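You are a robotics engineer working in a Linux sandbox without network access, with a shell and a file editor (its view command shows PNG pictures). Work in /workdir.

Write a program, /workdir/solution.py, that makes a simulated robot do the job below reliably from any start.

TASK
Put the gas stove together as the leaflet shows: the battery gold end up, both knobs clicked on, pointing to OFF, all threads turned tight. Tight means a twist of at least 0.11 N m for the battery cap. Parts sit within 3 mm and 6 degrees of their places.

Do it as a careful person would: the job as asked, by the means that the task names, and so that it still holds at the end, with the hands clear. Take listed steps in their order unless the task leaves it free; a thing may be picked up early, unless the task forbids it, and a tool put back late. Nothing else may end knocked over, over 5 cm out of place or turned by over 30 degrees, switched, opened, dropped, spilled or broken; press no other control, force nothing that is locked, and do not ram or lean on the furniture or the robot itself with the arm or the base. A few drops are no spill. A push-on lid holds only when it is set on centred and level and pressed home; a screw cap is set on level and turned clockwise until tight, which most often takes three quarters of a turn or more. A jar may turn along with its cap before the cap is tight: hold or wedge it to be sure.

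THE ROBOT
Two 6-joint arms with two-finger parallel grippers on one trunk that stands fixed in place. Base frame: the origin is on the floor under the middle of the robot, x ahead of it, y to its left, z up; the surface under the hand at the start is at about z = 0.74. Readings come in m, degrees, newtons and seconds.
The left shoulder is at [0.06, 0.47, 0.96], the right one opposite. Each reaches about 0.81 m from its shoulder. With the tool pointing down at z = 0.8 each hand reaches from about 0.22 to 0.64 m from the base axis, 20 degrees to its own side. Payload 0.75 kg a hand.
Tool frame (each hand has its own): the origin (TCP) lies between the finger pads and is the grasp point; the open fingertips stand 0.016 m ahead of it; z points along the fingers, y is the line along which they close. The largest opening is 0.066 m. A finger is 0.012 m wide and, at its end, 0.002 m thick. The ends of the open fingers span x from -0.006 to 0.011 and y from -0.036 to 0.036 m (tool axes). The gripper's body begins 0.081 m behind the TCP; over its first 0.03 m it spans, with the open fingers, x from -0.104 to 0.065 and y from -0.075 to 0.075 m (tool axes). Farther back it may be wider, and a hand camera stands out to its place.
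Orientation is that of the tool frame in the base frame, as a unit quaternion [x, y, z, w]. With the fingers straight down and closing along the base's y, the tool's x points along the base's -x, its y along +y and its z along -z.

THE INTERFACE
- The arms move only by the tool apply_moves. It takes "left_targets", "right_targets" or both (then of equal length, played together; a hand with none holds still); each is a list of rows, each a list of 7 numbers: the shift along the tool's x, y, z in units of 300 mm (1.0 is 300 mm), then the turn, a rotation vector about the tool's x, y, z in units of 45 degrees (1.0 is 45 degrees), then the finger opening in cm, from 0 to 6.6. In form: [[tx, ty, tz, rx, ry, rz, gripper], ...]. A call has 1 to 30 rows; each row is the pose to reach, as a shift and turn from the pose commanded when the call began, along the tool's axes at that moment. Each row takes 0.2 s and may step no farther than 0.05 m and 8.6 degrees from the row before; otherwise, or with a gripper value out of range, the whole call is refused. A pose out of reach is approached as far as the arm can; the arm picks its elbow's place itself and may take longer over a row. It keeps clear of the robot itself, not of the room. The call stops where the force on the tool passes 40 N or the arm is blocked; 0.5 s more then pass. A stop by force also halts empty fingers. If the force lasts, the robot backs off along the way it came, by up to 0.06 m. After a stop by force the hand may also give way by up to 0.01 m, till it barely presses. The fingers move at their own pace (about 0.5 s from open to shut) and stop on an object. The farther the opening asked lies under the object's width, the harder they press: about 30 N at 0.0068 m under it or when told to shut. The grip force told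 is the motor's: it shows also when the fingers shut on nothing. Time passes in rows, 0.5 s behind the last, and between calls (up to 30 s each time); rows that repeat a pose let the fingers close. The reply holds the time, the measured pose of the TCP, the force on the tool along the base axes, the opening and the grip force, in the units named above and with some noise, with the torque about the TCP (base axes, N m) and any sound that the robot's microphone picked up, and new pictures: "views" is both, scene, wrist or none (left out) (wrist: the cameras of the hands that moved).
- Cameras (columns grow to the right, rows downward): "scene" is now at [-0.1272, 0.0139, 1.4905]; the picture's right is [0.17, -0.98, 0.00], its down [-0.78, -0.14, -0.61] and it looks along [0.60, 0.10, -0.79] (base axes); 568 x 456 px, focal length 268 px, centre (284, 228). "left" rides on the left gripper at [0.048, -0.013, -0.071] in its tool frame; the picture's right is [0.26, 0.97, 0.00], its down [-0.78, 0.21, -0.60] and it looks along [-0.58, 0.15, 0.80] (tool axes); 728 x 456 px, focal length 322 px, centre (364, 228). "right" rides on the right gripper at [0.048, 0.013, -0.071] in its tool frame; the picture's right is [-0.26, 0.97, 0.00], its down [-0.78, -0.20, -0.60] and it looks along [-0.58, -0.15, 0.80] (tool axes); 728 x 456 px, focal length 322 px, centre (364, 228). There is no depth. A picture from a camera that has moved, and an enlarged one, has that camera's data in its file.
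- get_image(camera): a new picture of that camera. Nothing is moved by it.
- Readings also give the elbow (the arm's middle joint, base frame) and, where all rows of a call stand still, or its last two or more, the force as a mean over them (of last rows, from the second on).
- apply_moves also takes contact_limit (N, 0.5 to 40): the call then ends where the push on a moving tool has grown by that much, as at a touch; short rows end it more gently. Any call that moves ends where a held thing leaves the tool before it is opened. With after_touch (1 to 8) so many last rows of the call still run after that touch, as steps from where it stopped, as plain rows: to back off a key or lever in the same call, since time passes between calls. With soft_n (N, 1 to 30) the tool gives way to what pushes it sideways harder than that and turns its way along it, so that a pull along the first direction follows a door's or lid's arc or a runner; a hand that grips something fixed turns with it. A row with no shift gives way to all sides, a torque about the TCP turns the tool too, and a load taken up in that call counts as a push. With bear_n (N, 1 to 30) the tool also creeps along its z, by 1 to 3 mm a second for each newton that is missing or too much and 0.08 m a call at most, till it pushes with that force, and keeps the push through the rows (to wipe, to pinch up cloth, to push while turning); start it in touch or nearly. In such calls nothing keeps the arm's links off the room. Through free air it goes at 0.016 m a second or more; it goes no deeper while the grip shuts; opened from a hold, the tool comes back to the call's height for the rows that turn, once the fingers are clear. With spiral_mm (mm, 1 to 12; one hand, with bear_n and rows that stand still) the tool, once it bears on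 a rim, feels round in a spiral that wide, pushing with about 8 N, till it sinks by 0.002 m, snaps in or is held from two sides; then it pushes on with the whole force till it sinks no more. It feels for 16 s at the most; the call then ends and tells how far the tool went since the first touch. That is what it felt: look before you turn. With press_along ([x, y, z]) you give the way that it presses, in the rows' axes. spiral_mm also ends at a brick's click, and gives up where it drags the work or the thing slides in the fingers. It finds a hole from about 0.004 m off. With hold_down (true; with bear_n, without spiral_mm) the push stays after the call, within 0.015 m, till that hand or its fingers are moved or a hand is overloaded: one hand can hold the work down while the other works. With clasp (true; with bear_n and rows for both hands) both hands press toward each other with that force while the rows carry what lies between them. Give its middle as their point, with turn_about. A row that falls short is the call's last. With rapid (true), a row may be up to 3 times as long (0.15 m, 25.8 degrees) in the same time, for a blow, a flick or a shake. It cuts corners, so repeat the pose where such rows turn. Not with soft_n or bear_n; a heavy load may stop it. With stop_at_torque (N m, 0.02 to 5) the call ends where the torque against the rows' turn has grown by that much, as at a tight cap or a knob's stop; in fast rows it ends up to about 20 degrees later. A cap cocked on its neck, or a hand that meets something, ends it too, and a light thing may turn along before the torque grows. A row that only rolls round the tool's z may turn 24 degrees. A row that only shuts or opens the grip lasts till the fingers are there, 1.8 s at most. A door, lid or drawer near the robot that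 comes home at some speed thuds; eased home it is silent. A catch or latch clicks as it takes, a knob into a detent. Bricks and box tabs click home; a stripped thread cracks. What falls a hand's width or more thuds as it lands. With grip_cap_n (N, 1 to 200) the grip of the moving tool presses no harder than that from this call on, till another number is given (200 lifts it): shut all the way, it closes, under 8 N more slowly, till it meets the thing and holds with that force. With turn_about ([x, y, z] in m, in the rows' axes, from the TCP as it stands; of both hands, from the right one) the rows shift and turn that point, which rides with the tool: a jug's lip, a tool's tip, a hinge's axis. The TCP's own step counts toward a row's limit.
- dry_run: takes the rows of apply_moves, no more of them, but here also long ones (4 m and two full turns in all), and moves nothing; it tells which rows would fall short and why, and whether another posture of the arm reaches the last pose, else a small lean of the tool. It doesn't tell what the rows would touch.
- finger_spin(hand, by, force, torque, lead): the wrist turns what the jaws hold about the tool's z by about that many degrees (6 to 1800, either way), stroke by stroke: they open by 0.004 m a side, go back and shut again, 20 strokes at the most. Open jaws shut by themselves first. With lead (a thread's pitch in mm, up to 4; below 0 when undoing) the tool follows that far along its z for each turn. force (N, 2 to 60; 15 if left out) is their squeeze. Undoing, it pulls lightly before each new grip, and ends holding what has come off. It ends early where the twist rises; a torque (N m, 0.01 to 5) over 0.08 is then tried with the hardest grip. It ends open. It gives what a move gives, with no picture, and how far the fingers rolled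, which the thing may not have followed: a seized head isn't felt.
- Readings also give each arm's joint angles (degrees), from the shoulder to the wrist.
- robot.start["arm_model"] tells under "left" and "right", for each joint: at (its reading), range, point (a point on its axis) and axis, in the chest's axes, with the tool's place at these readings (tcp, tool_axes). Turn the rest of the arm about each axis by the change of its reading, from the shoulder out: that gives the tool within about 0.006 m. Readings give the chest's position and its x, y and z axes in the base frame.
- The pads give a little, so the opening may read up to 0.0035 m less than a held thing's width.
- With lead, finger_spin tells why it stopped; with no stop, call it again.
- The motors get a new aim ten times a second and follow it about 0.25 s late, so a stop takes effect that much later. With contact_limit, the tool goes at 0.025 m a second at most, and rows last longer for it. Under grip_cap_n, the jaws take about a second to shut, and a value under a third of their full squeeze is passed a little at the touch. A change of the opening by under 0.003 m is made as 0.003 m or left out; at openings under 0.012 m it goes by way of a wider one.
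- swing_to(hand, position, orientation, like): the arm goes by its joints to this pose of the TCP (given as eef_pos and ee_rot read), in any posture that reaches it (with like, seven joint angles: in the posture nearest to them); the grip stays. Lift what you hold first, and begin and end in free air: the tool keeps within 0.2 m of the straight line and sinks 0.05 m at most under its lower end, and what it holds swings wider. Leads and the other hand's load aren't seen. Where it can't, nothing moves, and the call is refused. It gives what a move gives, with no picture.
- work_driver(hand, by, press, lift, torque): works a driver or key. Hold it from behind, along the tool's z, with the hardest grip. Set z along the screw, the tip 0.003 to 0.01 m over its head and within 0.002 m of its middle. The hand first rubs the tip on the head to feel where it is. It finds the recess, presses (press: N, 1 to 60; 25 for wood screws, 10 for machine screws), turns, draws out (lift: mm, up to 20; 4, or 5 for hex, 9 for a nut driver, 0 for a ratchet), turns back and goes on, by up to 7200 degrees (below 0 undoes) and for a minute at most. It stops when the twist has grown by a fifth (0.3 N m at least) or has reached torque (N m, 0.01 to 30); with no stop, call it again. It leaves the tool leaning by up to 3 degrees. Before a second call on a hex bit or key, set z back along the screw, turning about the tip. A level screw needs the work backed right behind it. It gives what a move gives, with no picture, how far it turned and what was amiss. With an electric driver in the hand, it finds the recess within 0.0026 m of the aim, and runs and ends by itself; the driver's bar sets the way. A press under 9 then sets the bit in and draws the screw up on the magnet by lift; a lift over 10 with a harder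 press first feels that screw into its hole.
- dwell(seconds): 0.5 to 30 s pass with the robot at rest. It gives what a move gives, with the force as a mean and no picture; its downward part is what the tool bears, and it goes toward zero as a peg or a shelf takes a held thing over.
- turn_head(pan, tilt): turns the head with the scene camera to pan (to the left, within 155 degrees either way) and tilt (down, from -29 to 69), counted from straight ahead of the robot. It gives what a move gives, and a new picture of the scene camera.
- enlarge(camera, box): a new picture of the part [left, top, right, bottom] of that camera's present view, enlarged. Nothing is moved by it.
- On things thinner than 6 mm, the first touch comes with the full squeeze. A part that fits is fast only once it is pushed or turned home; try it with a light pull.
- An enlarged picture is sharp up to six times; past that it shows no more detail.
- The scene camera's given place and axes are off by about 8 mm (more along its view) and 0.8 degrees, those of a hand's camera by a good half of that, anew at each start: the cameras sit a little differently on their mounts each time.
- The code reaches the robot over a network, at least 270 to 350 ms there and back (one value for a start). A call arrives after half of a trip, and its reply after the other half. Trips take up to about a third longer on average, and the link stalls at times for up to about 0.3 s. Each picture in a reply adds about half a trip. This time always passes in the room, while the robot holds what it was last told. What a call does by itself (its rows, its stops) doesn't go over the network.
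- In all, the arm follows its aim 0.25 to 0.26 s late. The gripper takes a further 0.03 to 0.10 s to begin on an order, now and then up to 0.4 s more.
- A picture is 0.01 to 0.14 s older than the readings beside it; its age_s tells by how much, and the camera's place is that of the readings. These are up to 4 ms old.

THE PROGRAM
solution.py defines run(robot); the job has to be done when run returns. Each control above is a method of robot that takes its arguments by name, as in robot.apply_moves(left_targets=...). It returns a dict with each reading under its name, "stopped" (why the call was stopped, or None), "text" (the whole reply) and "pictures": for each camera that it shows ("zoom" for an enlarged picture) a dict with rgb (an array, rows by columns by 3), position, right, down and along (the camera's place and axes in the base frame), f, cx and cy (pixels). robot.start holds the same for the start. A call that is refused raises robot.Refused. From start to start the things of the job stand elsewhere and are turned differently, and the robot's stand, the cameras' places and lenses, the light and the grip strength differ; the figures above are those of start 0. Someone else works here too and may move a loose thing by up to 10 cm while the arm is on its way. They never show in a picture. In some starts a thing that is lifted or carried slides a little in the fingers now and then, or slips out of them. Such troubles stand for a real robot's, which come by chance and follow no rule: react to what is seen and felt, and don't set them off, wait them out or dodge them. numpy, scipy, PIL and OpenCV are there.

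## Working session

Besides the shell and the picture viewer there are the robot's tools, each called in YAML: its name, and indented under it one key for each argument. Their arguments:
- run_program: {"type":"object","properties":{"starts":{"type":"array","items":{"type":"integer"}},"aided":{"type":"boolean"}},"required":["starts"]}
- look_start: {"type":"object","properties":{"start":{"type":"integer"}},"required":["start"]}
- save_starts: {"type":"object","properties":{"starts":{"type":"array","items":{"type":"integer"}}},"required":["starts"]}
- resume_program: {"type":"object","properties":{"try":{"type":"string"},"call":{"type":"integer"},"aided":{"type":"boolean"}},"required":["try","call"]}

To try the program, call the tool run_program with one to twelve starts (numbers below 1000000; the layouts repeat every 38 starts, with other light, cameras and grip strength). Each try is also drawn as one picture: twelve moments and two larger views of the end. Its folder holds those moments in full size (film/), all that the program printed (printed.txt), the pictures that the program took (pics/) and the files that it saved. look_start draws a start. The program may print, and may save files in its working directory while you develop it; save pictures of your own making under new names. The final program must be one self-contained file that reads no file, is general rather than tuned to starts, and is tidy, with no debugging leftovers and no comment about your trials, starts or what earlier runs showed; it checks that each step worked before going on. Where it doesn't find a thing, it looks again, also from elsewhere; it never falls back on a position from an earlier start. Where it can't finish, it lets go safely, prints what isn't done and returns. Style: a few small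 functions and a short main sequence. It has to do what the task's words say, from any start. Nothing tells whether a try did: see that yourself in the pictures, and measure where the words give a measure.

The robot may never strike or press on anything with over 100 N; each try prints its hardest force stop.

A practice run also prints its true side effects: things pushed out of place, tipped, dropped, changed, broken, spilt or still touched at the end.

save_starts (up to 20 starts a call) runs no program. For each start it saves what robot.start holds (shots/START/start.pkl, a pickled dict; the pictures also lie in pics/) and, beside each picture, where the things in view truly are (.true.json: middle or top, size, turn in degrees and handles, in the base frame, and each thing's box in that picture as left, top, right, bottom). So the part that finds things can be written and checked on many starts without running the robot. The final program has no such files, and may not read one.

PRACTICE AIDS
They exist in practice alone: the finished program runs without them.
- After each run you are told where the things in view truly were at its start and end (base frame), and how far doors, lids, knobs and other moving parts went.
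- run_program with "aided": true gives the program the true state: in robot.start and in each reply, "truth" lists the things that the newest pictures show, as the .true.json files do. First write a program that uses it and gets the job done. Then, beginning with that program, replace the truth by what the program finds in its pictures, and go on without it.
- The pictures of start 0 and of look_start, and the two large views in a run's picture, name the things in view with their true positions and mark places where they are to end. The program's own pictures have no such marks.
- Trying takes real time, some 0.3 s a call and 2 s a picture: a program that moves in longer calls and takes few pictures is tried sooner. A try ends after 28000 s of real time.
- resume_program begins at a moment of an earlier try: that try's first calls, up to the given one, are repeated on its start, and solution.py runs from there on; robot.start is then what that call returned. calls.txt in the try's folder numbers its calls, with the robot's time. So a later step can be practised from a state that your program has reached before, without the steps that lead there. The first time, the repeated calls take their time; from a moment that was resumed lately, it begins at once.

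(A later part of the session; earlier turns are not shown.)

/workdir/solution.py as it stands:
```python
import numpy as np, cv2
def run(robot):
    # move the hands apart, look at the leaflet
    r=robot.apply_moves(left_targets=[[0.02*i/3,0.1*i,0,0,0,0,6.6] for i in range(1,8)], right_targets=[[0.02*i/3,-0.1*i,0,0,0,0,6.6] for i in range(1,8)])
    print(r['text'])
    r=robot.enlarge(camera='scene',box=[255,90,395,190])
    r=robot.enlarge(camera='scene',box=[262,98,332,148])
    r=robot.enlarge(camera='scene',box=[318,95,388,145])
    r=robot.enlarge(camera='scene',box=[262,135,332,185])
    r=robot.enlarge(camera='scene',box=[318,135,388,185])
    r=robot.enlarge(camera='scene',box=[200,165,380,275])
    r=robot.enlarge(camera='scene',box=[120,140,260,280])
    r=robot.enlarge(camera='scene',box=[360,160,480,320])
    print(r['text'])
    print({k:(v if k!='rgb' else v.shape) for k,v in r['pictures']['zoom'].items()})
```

View /workdir/pics/leaf.png

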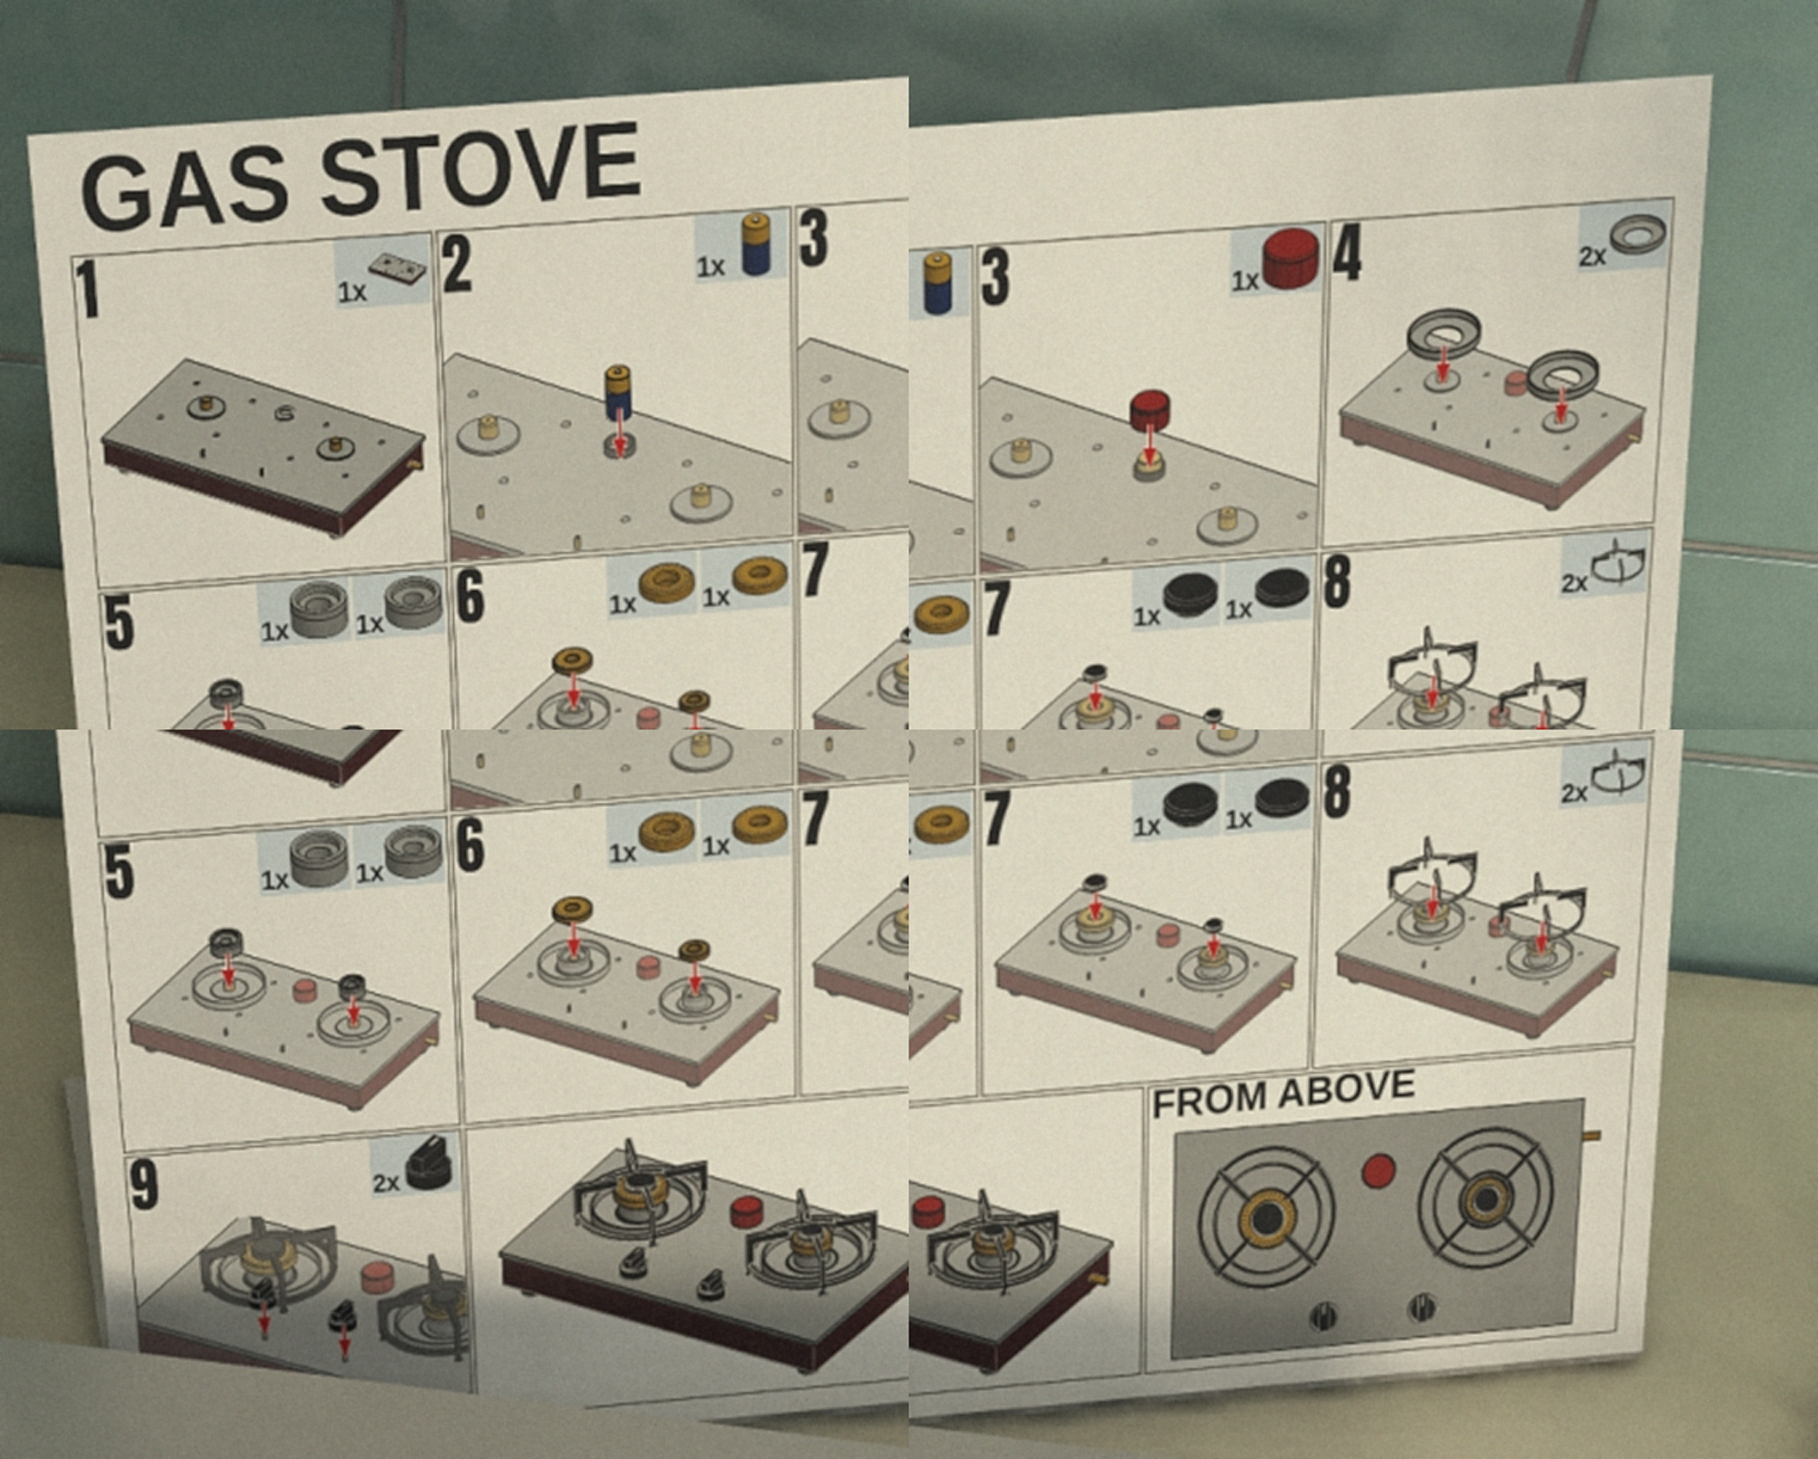

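View /workdir/pics/parts.png

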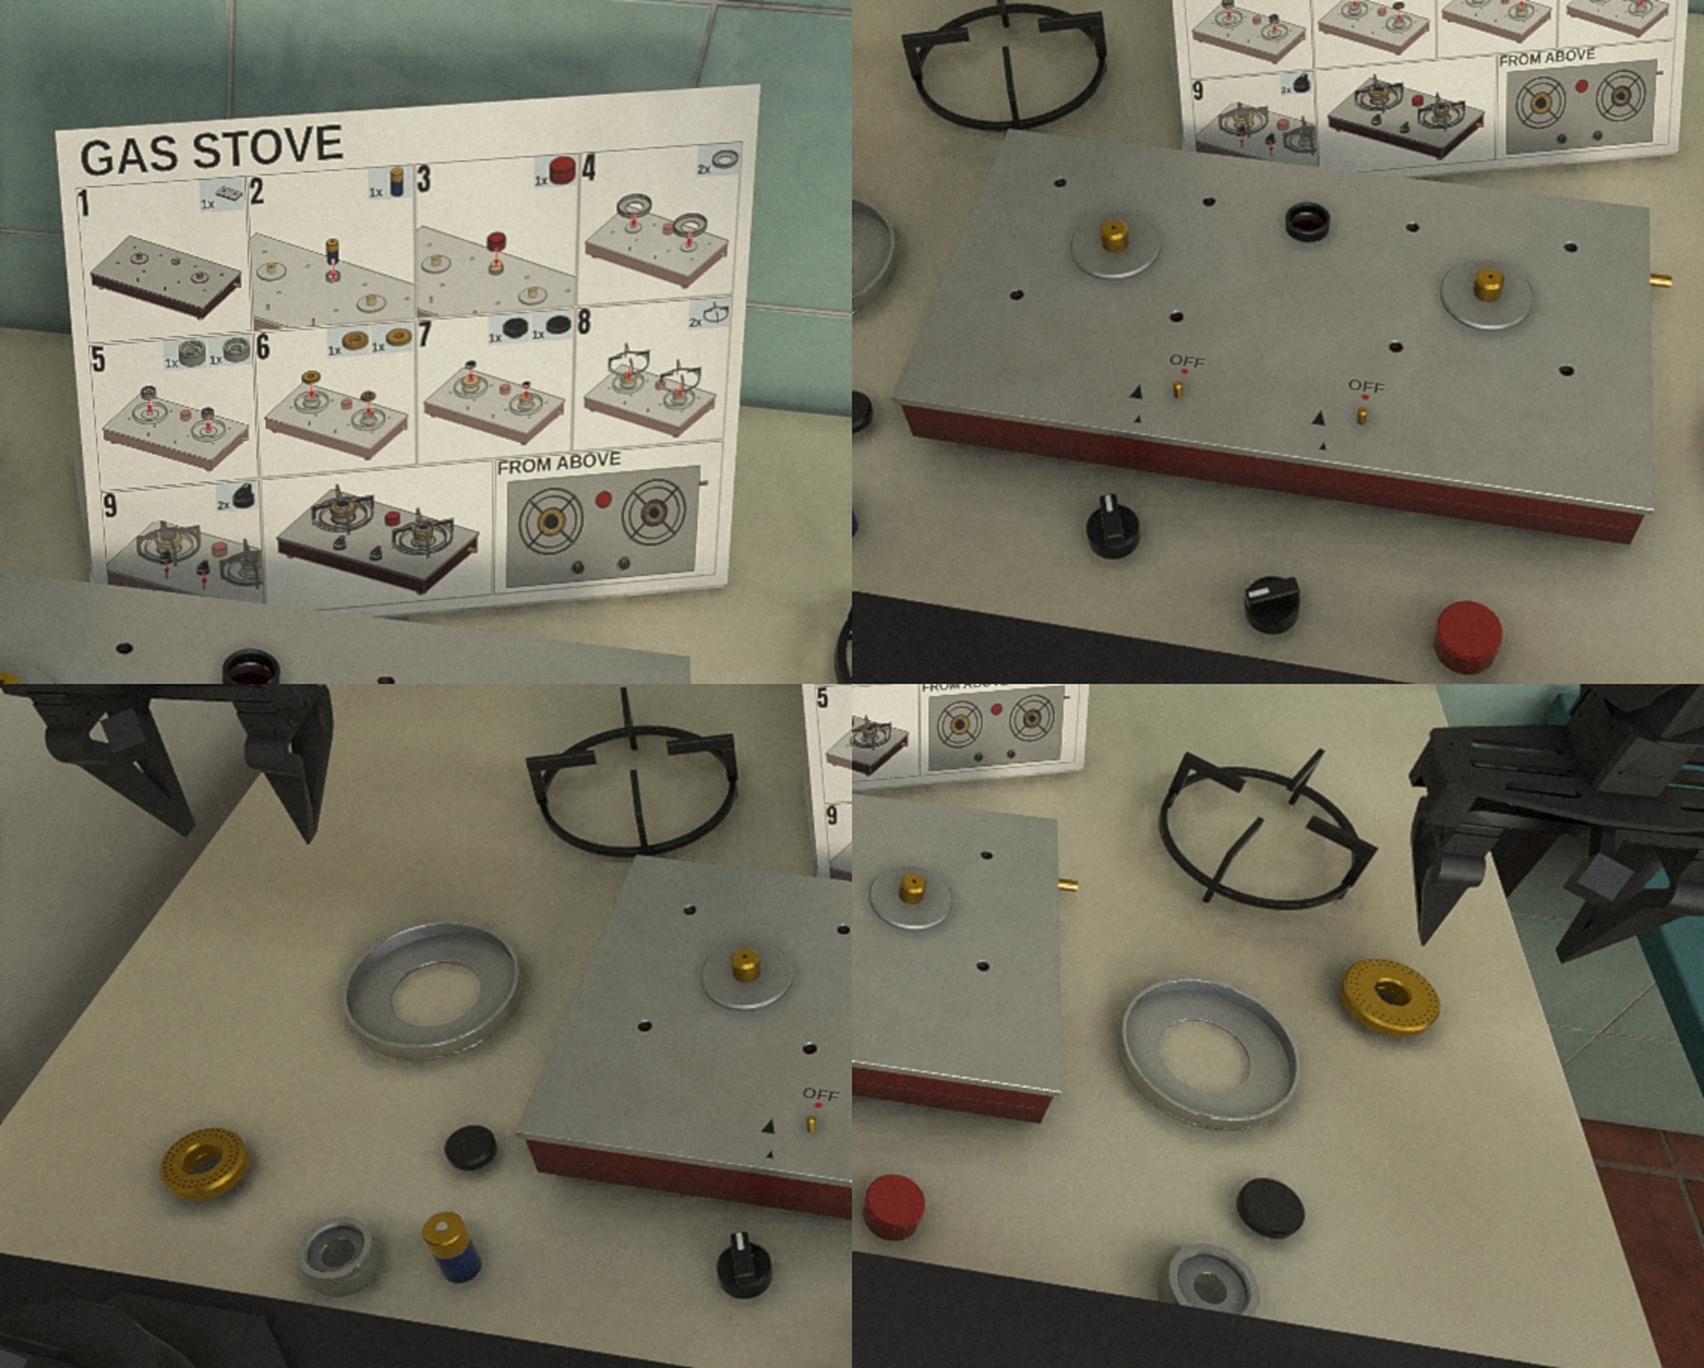

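View /workdir/runs/003_start0/film.png

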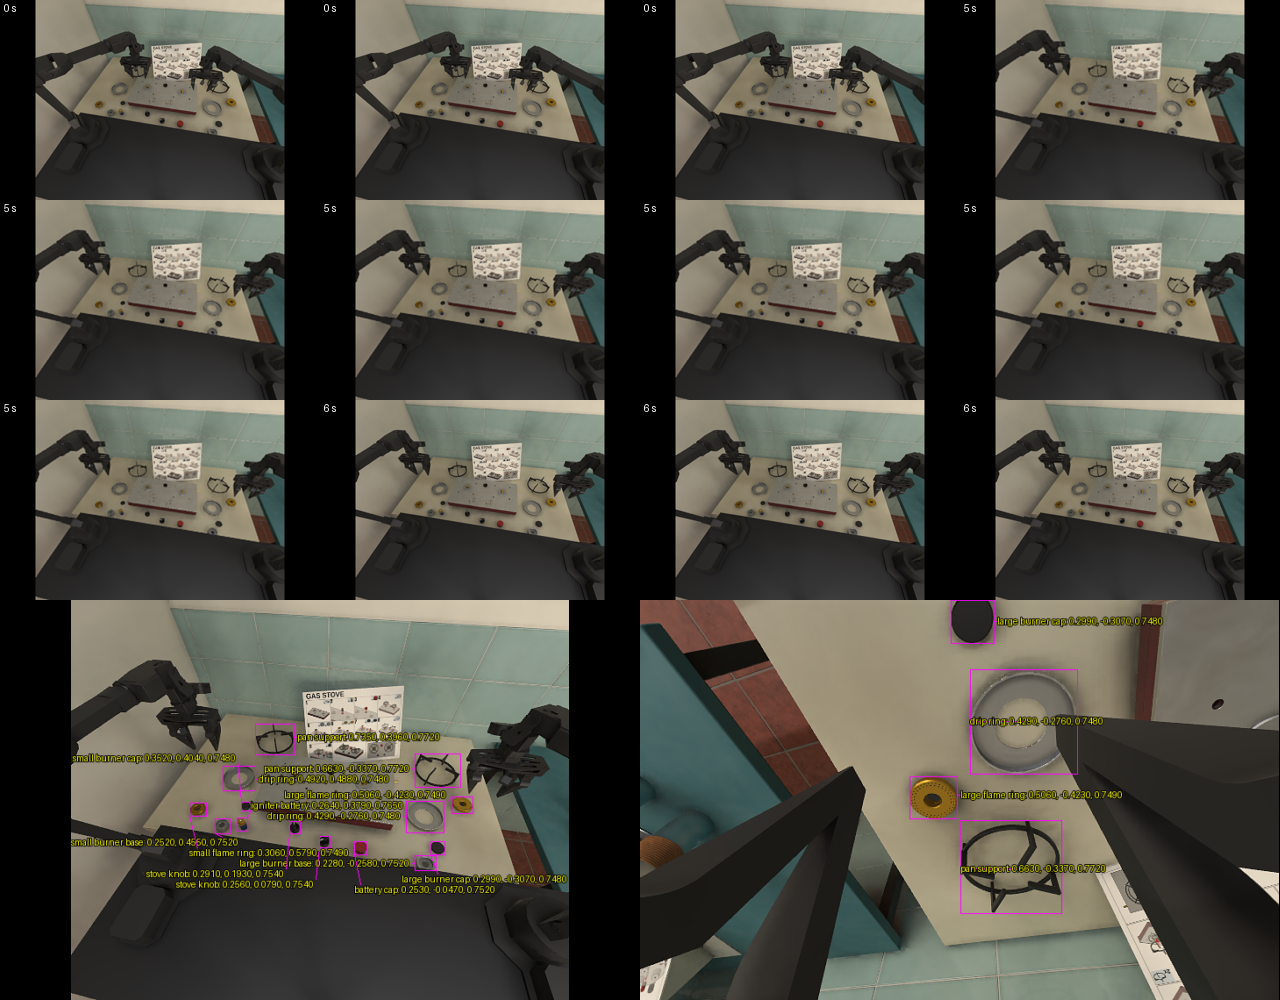

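```bash
cd /workdir; mkdir -p dev; cat > dev/base.py <<'EOF'
import numpy as np, cv2, pickle
from scipy.spatial.transform import Rotation as Rot
SIDE={'left':1,'right':-1}
def rx(a): return Rot.from_euler('x',a,degrees=True).as_matrix()
def ry(a): return Rot.from_euler('y',a,degrees=True).as_matrix()
def rz(a): return Rot.from_euler('z',a,degrees=True).as_matrix()
def pose(R=np.eye(3),p=(0,0,0)):
    T=np.eye(4); T[:3,:3]=R; T[:3,3]=p; return T
inv=np.linalg.inv
def tool(p,az=0,tilt=0):
    return pose(rz(az)@ry(180-tilt),p)
def shoulder(h): return np.array([0.06,0.47*SIDE[h],0.96])
def fk(h,q):
    s=-SIDE[h]
    R=rz(s*q[0])@ry(q[1]); p=shoulder(h)+R@[0.05955,0,0.3]
    R=R@ry(q[2]); p=p+R[:,2]*0.3
    R=R@rz(s*q[3])@ry(q[4])@rz(s*q[5])
    return pose(R,p+R[:,2]*0.1997)
def ik(h,T):
    s=-SIDE[h]
    w=T[:3,3]-0.1997*T[:3,2]-shoulder(h)
    a=np.degrees(np.arctan2(w[1],w[0])); d=np.linalg.norm(w); L=np.hypot(.05955,.3); off=np.degrees(np.arctan2(.05955,.3))
    c=(d*d-L*L-.09)/(.6*L)
    if c>1: return None
    e=np.arccos(c)
    q1=np.degrees(np.arctan2(np.hypot(w[0],w[1]),w[2])-np.arctan2(.3*np.sin(e),L+.3*np.cos(e)))-off
    q2=np.degrees(e)+off
    r1,b,r2=Rot.from_matrix((rz(a)@ry(q1+q2)).T@T[:3,:3]).as_euler('ZYZ',degrees=True)
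    return np.array([s*a,q1,q2,s*r1,b,s*r2])
def read_pose(r,h): return pose(Rot.from_quat(r[h+'_ee_rot']).as_matrix(),r[h+'_eef_pos'])
def joints(r,h): return np.delete(np.array(r[h+'_joint angles']),2)
def rows_between(A,B,grip,step=0.04,turn=7.5,base=None):
    base=A if base is None else base
    rv=Rot.from_matrix(A[:3,:3].T@B[:3,:3]).as_rotvec()
    n=int(max(1,np.ceil(np.linalg.norm(B[:3,3]-A[:3,3])/step),np.ceil(np.degrees(np.linalg.norm(rv))/turn)))
    out=[]
    for k in range(1,n+1):
        T=inv(base)@pose(A[:3,:3]@Rot.from_rotvec(rv*k/n).as_matrix(),A[:3,3]+(B[:3,3]-A[:3,3])*k/n)
        out.append([*map(float,T[:3,3]/0.3),*map(float,Rot.from_matrix(T[:3,:3]).as_rotvec(degrees=True)/45),grip])
    return out
LOG=[]
def log(tag,r,**kw):
    d={k:v for k,v in r.items() if k!='pictures'}; d['tag']=tag; d.update(kw)
    d['pictures']={k:dict(v) for k,v in (r.get('pictures') or {}).items()}
    LOG.append(d); return r
def dump(): pickle.dump(LOG,open('log.pkl','wb'))
def swing(robot,h,T):
    return robot.swing_to(hand=h,position=[float(v) for v in T[:3,3]],orientation=[float(v) for v in Rot.from_matrix(T[:3,:3]).as_quat()])
def proj(pic,P):
    d=np.asarray(P,float)-pic['position']
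    z=d@pic['along']
    return np.stack([pic['cx']+pic['f']*(d@pic['right'])/z,pic['cy']+pic['f']*(d@pic['down'])/z],-1)
EOF
cat > dev/e1.py <<'EOF'
def run(robot):
    r=robot.start
    rows={h+'_targets':rows_between(read_pose(r,h),tool([0.30,0.47*SIDE[h],1.15]),6.6) for h in SIDE}
    n=max(map(len,rows.values()))
    rows={k:v+[v[-1]]*(n-len(v)) for k,v in rows.items()}
    r=log('park',robot.apply_moves(views='both',**rows))
    sc=r['pictures']['scene']
    st=[t for t in robot.start['truth'] if t['name']=='gas stove'][0] if isinstance(robot.start['truth'],list) else None
    print(type(robot.start['truth']), str(robot.start['truth'])[:300])
    c=np.array(st['centre']) if st else np.array([.5,0,.785])
    for P,w in [(c+[.27,0,.08],70),(c,100),([.45,.48,.74],100),([.45,-.42,.74],100),([.3,0,.74],100)]:
        u,v=proj(sc,P)
        log('zoom',robot.enlarge(camera='scene',box=[int(u-w),int(v-w*.8),int(u+w),int(v+w*.8)]))
    dump()
EOF
cat dev/base.py dev/e1.py > solution.py; python3 -c "
exec(open('dev/base.py').read())
d=pickle.load(open('shots/0/start.pkl','rb'))
for h in SIDE:
    q=np.delete(d['arm_model'][h]['at'],2); print(fk(h,q).round(4), d['arm_model'][h]['tcp'], ik(h,read_pose(d,h)).round(2), q)
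"
```

```text
[[-0.9998  0.0031 -0.0173  0.3479]
 [ 0.0029  0.9999  0.012   0.2316]
 [ 0.0173  0.0119 -0.9998  1.0586]
 [ 0.      0.      0.      1.    ]] [0.348, 0.2316, 0.0986] [3.959e+01 3.520e+00 8.596e+01 5.000e-02 9.166e+01 3.948e+01] [39.57  3.55 85.96  0.1  91.69 39.4 ]
[[-0.9999 -0.0072 -0.015   0.3345]
 [-0.0069  0.9998 -0.0173 -0.1095]
 [ 0.0151 -0.0172 -0.9997  1.0309]
 [ 0.      0.      0.      1.    ]] [0.3346, -0.1096, 0.0709] [5.266e+01 1.983e+01 6.855e+01 1.000e-02 9.292e+01 5.232e+01] [5.267e+01 1.983e+01 6.854e+01 8.000e-02 9.294e+01 5.227e+01]
```

run_program:
  starts: [1,2,6,45,58]
  aided: true

```text
start 1: the program ran to its end; ended at 6 s after 6 calls; force stops 0; side effects: none; picture: runs/004_start1/film.png
truly, at the start (base frame, m): drip ring middle [0.478, -0.318, 0.748], turned 98.0 degrees; large burner base middle [0.298, -0.345, 0.752], turned -126.0 degrees; large flame ring middle [0.423, -0.455, 0.749], turned 156.0 degrees; large burner cap middle [0.295, -0.165, 0.748], turned 110.0 degrees; pan support middle [0.745, -0.414, 0.772], turned -146.0 degrees; drip ring middle [0.554, 0.446, 0.748], turned -72.0 degrees; small burner base middle [0.344, 0.351, 0.752], turned -130.0 degrees; small flame ring middle [0.335, 0.527, 0.749], turned 179.0 degrees; small burner cap middle [0.434, 0.443, 0.748], turned -172.0 degrees; pan support middle [0.74, 0.43, 0.772], turned 2.0 degrees; igniter battery middle [0.305, 0.154, 0.765], turned 167.0 degrees; stove knob middle [0.319, 0.035, 0.754], turned 15.0 degrees; stove knob middle [0.419, 0.345, 0.754], turned -6.0 degrees; battery cap middle [0.277, -0.049, 0.752], turned -37.0 degrees; gas stove middle [0.515, 0.039, 0.785], turned -90.0 degrees
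truly, at the end (base frame, m): drip ring middle [0.478, -0.318, 0.748], turned 98.0 degrees; large burner base middle [0.298, -0.345, 0.752], turned -126.0 degrees; large flame ring middle [0.423, -0.455, 0.749], turned 156.0 degrees; large burner cap middle [0.295, -0.165, 0.748], turned 110.0 degrees; pan support middle [0.745, -0.414, 0.772], turned -146.0 degrees; drip ring middle [0.554, 0.446, 0.748], turned -72.0 degrees; small burner base middle [0.344, 0.351, 0.752], turned -130.0 degrees; small flame ring middle [0.335, 0.527, 0.749], turned 179.0 degrees; small burner cap middle [0.434, 0.443, 0.748], turned -172.0 degrees; pan support middle [0.74, 0.43, 0.772], turned 2.0 degrees; igniter battery middle [0.305, 0.154, 0.765], turned 167.0 degrees; stove knob middle [0.319, 0.035, 0.754], turned 15.0 degrees; stove knob middle [0.419, 0.345, 0.754], turned -6.0 degrees; battery cap middle [0.277, -0.049, 0.752], turned -37.0 degrees
<class 'list'> [{'name': 'drip ring', 'centre': [0.478, -0.318, 0.748], 'size': [0.132, 0.132, 0.016], 'yaw': 98.0, 'tilt': 0, 'foot_top_z': [0.74, 0.756]}, {'name': 'large burner base', 'centre': [0.298, -0.345, 0.752], 'size': [0.058, 0.055, 0.024], 'yaw': -126.0, 'tilt': 0, 'foot_top_z': [0.74, 0.764]}, {'name'

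start 2: the program ran to its end; ended at 6 s after 6 calls; force stops 0; side effects: none; picture: runs/004_start2/film.png
truly, at the start (base frame, m): drip ring middle [0.549, -0.447, 0.748], turned -60.0 degrees; large burner base middle [0.334, -0.37, 0.752], turned 178.0 degrees; large flame ring middle [0.315, -0.496, 0.749], turned 128.0 degrees; large burner cap middle [0.306, -0.262, 0.748], turned -156.0 degrees; pan support middle [0.771, -0.415, 0.772], turned 165.0 degrees; drip ring middle [0.449, 0.315, 0.748], turned 170.0 degrees; small burner base middle [0.267, 0.427, 0.752], turned 121.0 degrees; small flame ring middle [0.382, 0.449, 0.749], turned 96.0 degrees; small burner cap middle [0.591, 0.281, 0.748], turned 132.0 degrees; pan support middle [0.651, 0.428, 0.772], turned -87.0 degrees; igniter battery middle [0.303, 0.072, 0.765], turned 53.0 degrees; stove knob middle [0.294, -0.057, 0.754], turned 144.0 degrees; stove knob middle [0.308, 0.017, 0.754], turned -103.0 degrees; battery cap middle [0.336, -0.159, 0.752], turned -140.0 degrees; gas stove middle [0.515, -0.061, 0.785], turned -90.0 degrees
truly, at the end (base frame, m): drip ring middle [0.549, -0.447, 0.748], turned -60.0 degrees; large burner base middle [0.334, -0.37, 0.752], turned 178.0 degrees; large flame ring middle [0.315, -0.496, 0.749], turned 128.0 degrees; large burner cap middle [0.306, -0.262, 0.748], turned -156.0 degrees; pan support middle [0.771, -0.415, 0.772], turned 165.0 degrees; drip ring middle [0.449, 0.315, 0.748], turned 170.0 degrees; small burner base middle [0.267, 0.427, 0.752], turned 121.0 degrees; small flame ring middle [0.382, 0.449, 0.749], turned 96.0 degrees; small burner cap middle [0.591, 0.281, 0.748], turned 132.0 degrees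; pan support middle [0.651, 0.428, 0.772], turned -87.0 degrees; igniter battery middle [0.303, 0.072, 0.765], turned 53.0 degrees; stove knob middle [0.294, -0.057, 0.754], turned 144.0 degrees; stove knob middle [0.308, 0.017, 0.754], turned -103.0 degrees; battery cap middle [0.336, -0.159, 0.752], turned -140.0 degrees
<class 'list'> [{'name': 'drip ring', 'centre': [0.549, -0.447, 0.748], 'size': [0.132, 0.132, 0.016], 'yaw': -60.0, 'tilt': 0, 'foot_top_z': [0.74, 0.756]}, {'name': 'large burner base', 'centre': [0.334, -0.37, 0.752], 'size': [0.058, 0.055, 0.024], 'yaw': 178.0, 'tilt': 0, 'foot_top_z': [0.74, 0.764]}, {'name':

start 6: the program ran to its end; ended at 6 s after 6 calls; force stops 0; side effects: none; picture: runs/004_start6/film.png
truly, at the start (base frame, m): drip ring middle [0.485, -0.479, 0.748], turned -79.0 degrees; large burner base middle [0.375, -0.332, 0.752], turned 83.0 degrees; large flame ring middle [0.341, -0.51, 0.749], turned 176.0 degrees; large burner cap middle [0.468, -0.314, 0.748], turned 96.0 degrees; pan support middle [0.723, -0.428, 0.772], turned 4.0 degrees; drip ring middle [0.46, 0.479, 0.748], turned 1.0 degrees; small burner base middle [0.593, 0.31, 0.752], turned -10.0 degrees; small flame ring middle [0.602, 0.502, 0.749], turned 160.0 degrees; small burner cap middle [0.396, 0.344, 0.748], turned 179.0 degrees; pan support middle [0.771, 0.444, 0.772], turned -81.0 degrees; igniter battery middle [0.389, 0.154, 0.765], turned -57.0 degrees; stove knob middle [0.371, 0.01, 0.754], turned 176.0 degrees; stove knob middle [0.325, -0.083, 0.754], turned 159.0 degrees; battery cap middle [0.378, -0.217, 0.752], turned 94.0 degrees; gas stove middle [0.565, -0.011, 0.785], turned -90.0 degrees
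truly, at the end (base frame, m): drip ring middle [0.485, -0.479, 0.748], turned -79.0 degrees; large burner base middle [0.375, -0.332, 0.752], turned 83.0 degrees; large flame ring middle [0.341, -0.51, 0.749], turned 176.0 degrees; large burner cap middle [0.468, -0.314, 0.748], turned 96.0 degrees; pan support middle [0.723, -0.428, 0.772], turned 4.0 degrees; drip ring middle [0.46, 0.479, 0.748], turned 1.0 degrees; small burner base middle [0.593, 0.31, 0.752], turned -10.0 degrees; small flame ring middle [0.602, 0.502, 0.749], turned 160.0 degrees; small burner cap middle [0.396, 0.344, 0.748], turned 179.0 degrees; pan support middle [0.771, 0.444, 0.772], turned -81.0 degrees; igniter battery middle [0.389, 0.154, 0.765], turned -57.0 degrees; stove knob middle [0.371, 0.01, 0.754], turned 176.0 degrees; stove knob middle [0.325, -0.083, 0.754], turned 159.0 degrees; battery cap middle [0.378, -0.217, 0.752], turned 94.0 degrees
<class 'list'> [{'name': 'drip ring', 'centre': [0.485, -0.479, 0.748], 'size': [0.132, 0.132, 0.016], 'yaw': -79.0, 'tilt': 0, 'foot_top_z': [0.74, 0.756]}, {'name': 'large burner base', 'centre': [0.375, -0.332, 0.752], 'size': [0.058, 0.055, 0.024], 'yaw': 83.0, 'tilt': 0, 'foot_top_z': [0.74, 0.764]}, {'name':

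start 45: the program ran to its end; ended at 6 s after 6 calls; force stops 0; side effects: none; picture: runs/004_start45/film.png
truly, at the start (base frame, m): drip ring middle [0.407, -0.343, 0.748], turned -93.0 degrees; large burner base middle [0.272, -0.245, 0.752], turned -90.0 degrees; large flame ring middle [0.28, -0.331, 0.749], turned 97.0 degrees; large burner cap middle [0.274, -0.148, 0.748], turned 69.0 degrees; pan support middle [0.612, -0.391, 0.772], turned -155.0 degrees; drip ring middle [0.46, 0.472, 0.748], turned -74.0 degrees; small burner base middle [0.244, 0.323, 0.752], turned 58.0 degrees; small flame ring middle [0.274, 0.41, 0.749], turned 51.0 degrees; small burner cap middle [0.264, 0.205, 0.748], turned -80.0 degrees; pan support middle [0.684, 0.478, 0.772], turned -61.0 degrees; igniter battery middle [0.23, 0.072, 0.765], turned -95.0 degrees; stove knob middle [0.261, -0.009, 0.754], turned 94.0 degrees; stove knob middle [0.282, 0.138, 0.754], turned -7.0 degrees; battery cap middle [0.278, -0.065, 0.752], turned -90.0 degrees; gas stove middle [0.465, 0.039, 0.785], turned -90.0 degrees
truly, at the end (base frame, m): drip ring middle [0.407, -0.343, 0.748], turned -93.0 degrees; large burner base middle [0.272, -0.245, 0.752], turned -90.0 degrees; large flame ring middle [0.28, -0.331, 0.749], turned 97.0 degrees; large burner cap middle [0.274, -0.148, 0.748], turned 69.0 degrees; pan support middle [0.612, -0.391, 0.772], turned -155.0 degrees; drip ring middle [0.46, 0.472, 0.748], turned -74.0 degrees; small burner base middle [0.244, 0.323, 0.752], turned 58.0 degrees; small flame ring middle [0.274, 0.41, 0.749], turned 51.0 degrees; small burner cap middle [0.264, 0.205, 0.748], turned -80.0 degrees; pan support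 middle [0.684, 0.478, 0.772], turned -61.0 degrees; igniter battery middle [0.23, 0.072, 0.765], turned -95.0 degrees; stove knob middle [0.261, -0.009, 0.754], turned 94.0 degrees; stove knob middle [0.282, 0.138, 0.754], turned -7.0 degrees; battery cap middle [0.278, -0.065, 0.752], turned -90.0 degrees
<class 'list'> [{'name': 'drip ring', 'centre': [0.407, -0.343, 0.748], 'size': [0.132, 0.132, 0.016], 'yaw': -93.0, 'tilt': 0, 'foot_top_z': [0.74, 0.756]}, {'name': 'large burner base', 'centre': [0.272, -0.245, 0.752], 'size': [0.058, 0.055, 0.024], 'yaw': -90.0, 'tilt': 0, 'foot_top_z': [0.74, 0.764]}, {'name'

start 58: the program ran to its end; ended at 6 s after 6 calls; force stops 0; side effects: none; picture: runs/004_start58/film.png
truly, at the start (base frame, m): drip ring middle [0.471, -0.344, 0.748], turned 26.0 degrees; large burner base middle [0.26, -0.178, 0.752], turned -4.0 degrees; large flame ring middle [0.483, -0.187, 0.749], turned 133.0 degrees; large burner cap middle [0.287, -0.058, 0.748], turned -101.0 degrees; pan support middle [0.693, -0.237, 0.772], turned 95.0 degrees; drip ring middle [0.425, 0.551, 0.748], turned -116.0 degrees; small burner base middle [0.261, 0.409, 0.752], turned -85.0 degrees; small flame ring middle [0.266, 0.588, 0.749], turned -26.0 degrees; small burner cap middle [0.276, 0.313, 0.748], turned -61.0 degrees; pan support middle [0.782, 0.49, 0.772], turned -52.0 degrees; igniter battery middle [0.262, 0.239, 0.765], turned 57.0 degrees; stove knob middle [0.26, 0.086, 0.754], turned -25.0 degrees; stove knob middle [0.282, 0.169, 0.754], turned -116.0 degrees; battery cap middle [0.253, 0.016, 0.752], turned -97.0 degrees; gas stove middle [0.465, 0.139, 0.785], turned -90.0 degrees; stove leaflet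 middle [0.754, 0.098, 0.873], turned -100.0 degrees
truly, at the end (base frame, m): drip ring middle [0.471, -0.344, 0.748], turned 26.0 degrees; large burner base middle [0.26, -0.178, 0.752], turned -4.0 degrees; large flame ring middle [0.483, -0.187, 0.749], turned 133.0 degrees; large burner cap middle [0.287, -0.058, 0.748], turned -101.0 degrees; pan support middle [0.693, -0.237, 0.772], turned 95.0 degrees; drip ring middle [0.425, 0.551, 0.748], turned -116.0 degrees; small burner base middle [0.261, 0.409, 0.752], turned -85.0 degrees; small flame ring middle [0.266, 0.588, 0.749], turned -26.0 degrees; small burner cap middle [0.276, 0.313, 0.748], turned -61.0 degrees; pan support middle [0.782, 0.49, 0.772], turned -52.0 degrees; igniter battery middle [0.262, 0.239, 0.765], turned 57.0 degrees; stove knob middle [0.26, 0.086, 0.754], turned -25.0 degrees; stove knob middle [0.282, 0.169, 0.754], turned -116.0 degrees; battery cap middle [0.253, 0.016, 0.752], turned -97.0 degrees
<class 'list'> [{'name': 'drip ring', 'centre': [0.471, -0.344, 0.748], 'size': [0.132, 0.132, 0.016], 'yaw': 26.0, 'tilt': 0, 'foot_top_z': [0.74, 0.756]}, {'name': 'large burner base', 'centre': [0.26, -0.178, 0.752], 'size': [0.058, 0.055, 0.024], 'yaw': -4.0, 'tilt': 0, 'foot_top_z': [0.74, 0.764]}, {'name': '
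```

```bash
cd /workdir; ls runs runs/*start1 runs/*start1/pics; cat runs/*start1/printed.txt
```

```text
runs:
003_start0
004_start1
004_start2
004_start45
004_start58
004_start6

runs/004_start1:
calls.txt
film
film.png
log.pkl
pics
printed.txt
solution.py

runs/004_start1/pics:
000_left.json
000_left.png
000_right.json
000_right.png
000_scene.json
000_scene.png
001_left.json
001_left.png
001_right.json
001_right.png
001_scene.json
001_scene.png
002_zoom.json
002_zoom.png
003_zoom.json
003_zoom.png
004_zoom.json
004_zoom.png
005_zoom.json
005_zoom.png
006_zoom.json
006_zoom.png
<class 'list'> [{'name': 'drip ring', 'centre': [0.478, -0.318, 0.748], 'size': [0.132, 0.132, 0.016], 'yaw': 98.0, 'tilt': 0, 'foot_top_z': [0.74, 0.756]}, {'name': 'large burner base', 'centre': [0.298, -0.345, 0.752], 'size': [0.058, 0.055, 0.024], 'yaw': -126.0, 'tilt': 0, 'foot_top_z': [0.74, 0.764]}, {'name'
```

```bash
cd /workdir; python3 -c "
import cv2, numpy as np,glob
ds=sorted(glob.glob('runs/004_*'))
ims=[cv2.imread(d+'/pics/002_zoom.png') for d in ds]+[cv2.imread(ds[0]+'/pics/001_scene.png')]
cv2.imwrite('pics/a.png',np.vstack([np.hstack(ims[:3]),np.hstack(ims[3:])]))
"
```

```text
(no output)
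```

View /workdir/pics/a.png

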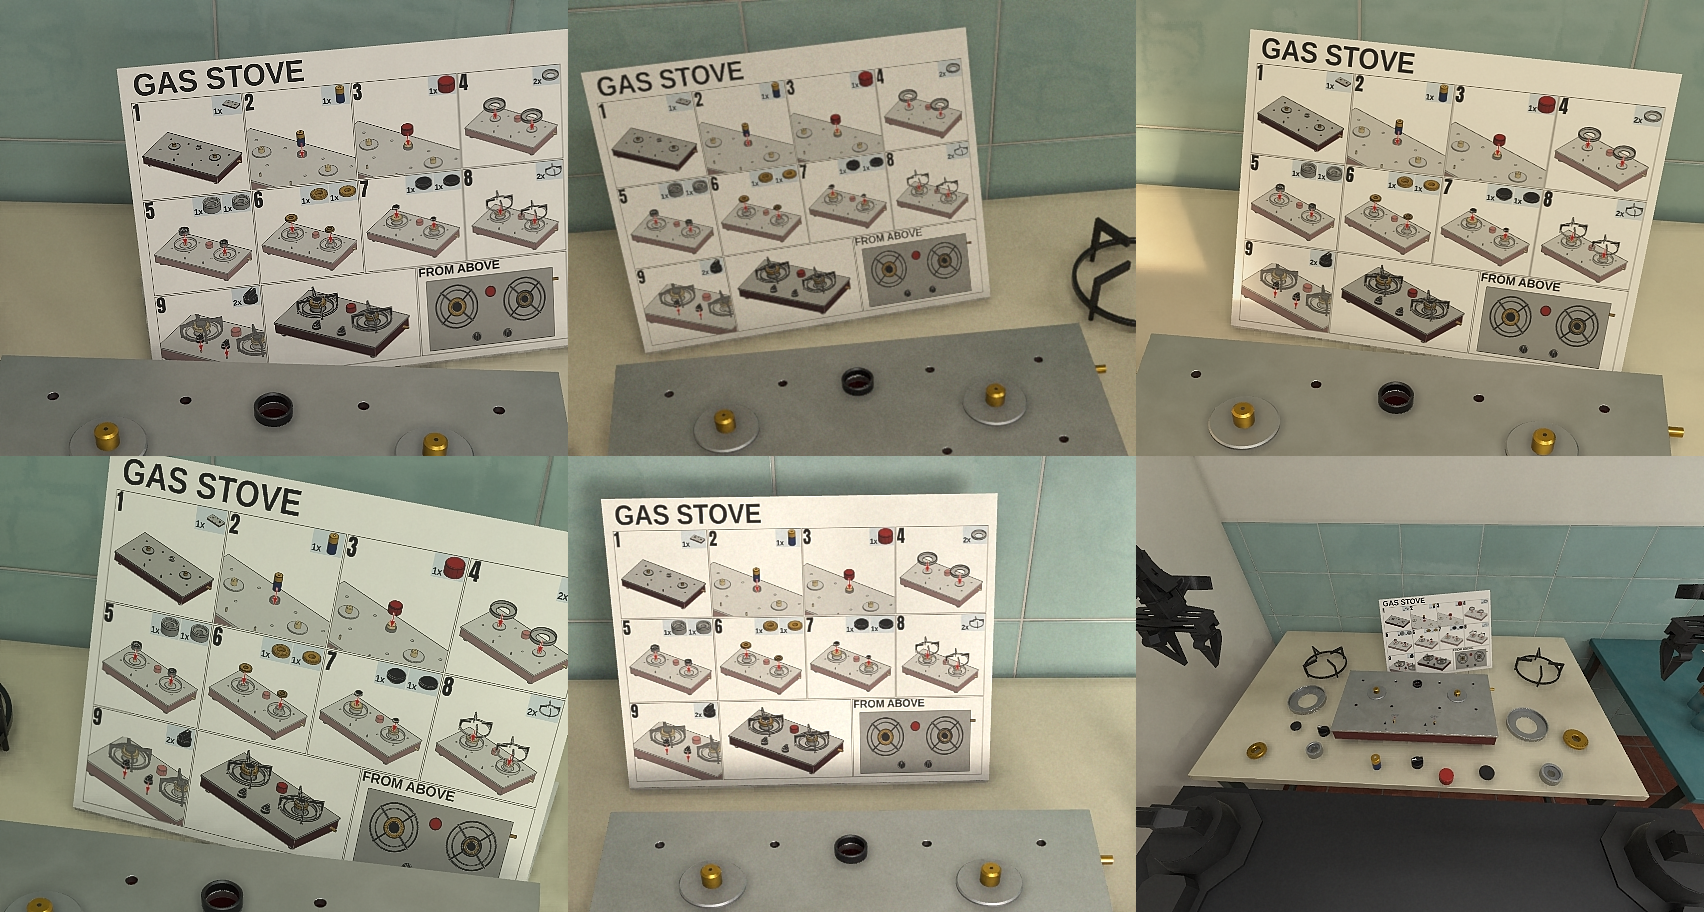

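```bash
cd /workdir; cat > dev/e2.py <<'EOF'
def run(robot):
    r=robot.start
    st=[t for t in robot.start['truth'] if t['name']=='gas stove'][0]
    c=np.array(st['centre'])+[0,.011,0]
    for h in SIDE:
        r=swing(robot,h,tool([0.30,0.47*SIDE[h],1.15]))
    for P,w in [(c,100),(c+[0,.13,0],48),(c+[0,-.13,0],48)]:
        u,v=proj(robot.start['pictures']['scene'],P)
        log('zoom',robot.enlarge(camera='scene',box=[int(u-w),int(v-w*.8),int(u+w),int(v+w*.8)]))
    for h in SIDE:
        s=SIDE[h]
        cmd=tool([0.30,0.47*s,1.15])
        for p,daz,tilt in [([.35,.2*s,1.05],30,0),([.38,.15*s,.98],0,0),([.42,.12*s,.92],0,0),([.42,.2*s,.9],-30,10),([.45,.12*s,.9],30,0),([.5,.1*s,.9],0,20),([.55,.05*s,.92],0,40),([.45,.0,.95],20,30),([.33,.1*s,.92],0,0),([.33,.3*s,1.0],-60,10),([.5,.3*s,1.0],-70,0),([.5,.14*s,.88],0,10),([.4,.0,.9],0,15)]:
            az=np.degrees(np.arctan2(p[1]-.47*s,p[0]-.06))+daz*s
            T=tool(p,az,tilt)
            assert ik(h,T) is not None
            rows=rows_between(cmd,T,6.6); cmd=T
            r=log('pose',robot.apply_moves(views='wrist',**{h+'_targets':rows+[rows[-1]]*2}),cmd=cmd,hand=h)
        if h=='left':
          for ax in range(3):
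            for d in [1]*6+[-1]*12+[1]*6:
                T=cmd.copy(); T[ax,3]+=d*.0015
                rows=rows_between(cmd,T,6.6); cmd=T
                log('small',robot.apply_moves(**{h+'_targets':rows}),cmd=cmd,hand=h)
        rows=rows_between(cmd,tool([0.30,0.47*s,1.15]),6.6)
        robot.apply_moves(**{h+'_targets':rows})
    dump()
EOF
cat dev/base.py dev/e2.py > solution.py
```

```text
(no output)
```

run_program:
  starts: [10,16]
  aided: true

```text
start 10: the program ran to its end; ended at 155 s after 105 calls; force stops 0; side effects: none; picture: runs/005_start10/film.png
truly, at the start (base frame, m): drip ring middle [0.439, -0.386, 0.748], turned -79.0 degrees; large burner base middle [0.273, -0.265, 0.752], turned 69.0 degrees; large flame ring middle [0.447, -0.527, 0.749], turned 18.0 degrees; large burner cap middle [0.291, -0.433, 0.748], turned -57.0 degrees; pan support middle [0.639, -0.422, 0.772], turned -104.0 degrees; drip ring middle [0.351, 0.385, 0.748], turned -2.0 degrees; small burner base middle [0.38, 0.503, 0.752], turned -112.0 degrees; small flame ring middle [0.285, 0.51, 0.749], turned 3.0 degrees; small burner cap middle [0.253, 0.231, 0.748], turned 134.0 degrees; pan support middle [0.618, 0.401, 0.772], turned 98.0 degrees; igniter battery middle [0.24, 0.099, 0.765], turned 12.0 degrees; stove knob middle [0.265, -0.023, 0.754], turned 58.0 degrees; stove knob middle [0.24, 0.042, 0.754], turned 13.0 degrees; battery cap middle [0.292, -0.092, 0.752], turned -96.0 degrees; gas stove middle [0.465, -0.011, 0.785], turned -90.0 degrees
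truly, at the end (base frame, m): drip ring middle [0.439, -0.386, 0.748], turned -79.0 degrees; large burner base middle [0.273, -0.265, 0.752], turned 69.0 degrees; large flame ring middle [0.447, -0.527, 0.749], turned 18.0 degrees; large burner cap middle [0.291, -0.433, 0.748], turned -57.0 degrees; pan support middle [0.639, -0.422, 0.772], turned -104.0 degrees; drip ring middle [0.351, 0.385, 0.748], turned -2.0 degrees; small burner base middle [0.38, 0.503, 0.752], turned -112.0 degrees; small flame ring middle [0.285, 0.51, 0.749], turned 3.0 degrees; small burner cap middle [0.253, 0.231, 0.748], turned 134.0 degrees; pan support middle [0.618, 0.401, 0.772], turned 98.0 degrees; igniter battery middle [0.24, 0.099, 0.765], turned 12.0 degrees; stove knob middle [0.265, -0.023, 0.754], turned 58.0 degrees; stove knob middle [0.24, 0.042, 0.754], turned 13.0 degrees; battery cap middle [0.292, -0.092, 0.752], turned -96.0 degrees

start 16: the program ran to its end; ended at 151 s after 105 calls; force stops 0; side effects: none; picture: runs/005_start16/film.png
truly, at the start (base frame, m): drip ring middle [0.467, -0.37, 0.748], turned -76.0 degrees; large burner base middle [0.316, -0.309, 0.752], turned -89.0 degrees; large flame ring middle [0.306, -0.417, 0.749], turned 126.0 degrees; large burner cap middle [0.295, -0.229, 0.748], turned -91.0 degrees; pan support middle [0.685, -0.432, 0.772], turned -97.0 degrees; drip ring middle [0.431, 0.492, 0.748], turned -25.0 degrees; small burner base middle [0.298, 0.32, 0.752], turned 83.0 degrees; small flame ring middle [0.29, 0.479, 0.749], turned -152.0 degrees; small burner cap middle [0.434, 0.351, 0.748], turned -165.0 degrees; pan support middle [0.639, 0.368, 0.772], turned -86.0 degrees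; igniter battery middle [0.274, 0.07, 0.765], turned -3.0 degrees; stove knob middle [0.292, -0.095, 0.754], turned -169.0 degrees; stove knob middle [0.508, 0.343, 0.754], turned -38.0 degrees; battery cap middle [0.309, 0.157, 0.752], turned -170.0 degrees; gas stove middle [0.515, -0.011, 0.785], turned -90.0 degrees
truly, at the end (base frame, m): drip ring middle [0.467, -0.37, 0.748], turned -76.0 degrees; large burner base middle [0.316, -0.309, 0.752], turned -89.0 degrees; large flame ring middle [0.306, -0.417, 0.749], turned 126.0 degrees; large burner cap middle [0.295, -0.229, 0.748], turned -91.0 degrees; pan support middle [0.685, -0.432, 0.772], turned -97.0 degrees; drip ring middle [0.431, 0.492, 0.748], turned -25.0 degrees; small burner base middle [0.298, 0.32, 0.752], turned 83.0 degrees; small flame ring middle [0.29, 0.479, 0.749], turned -152.0 degrees; small burner cap middle [0.434, 0.351, 0.748], turned -165.0 degrees; pan support middle [0.639, 0.368, 0.772], turned -86.0 degrees; igniter battery middle [0.274, 0.07, 0.765], turned -3.0 degrees; stove knob middle [0.292, -0.095, 0.754], turned -169.0 degrees; stove knob middle [0.508, 0.343, 0.754], turned -38.0 degrees; battery cap middle [0.309, 0.157, 0.752], turned -170.0 degrees
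```

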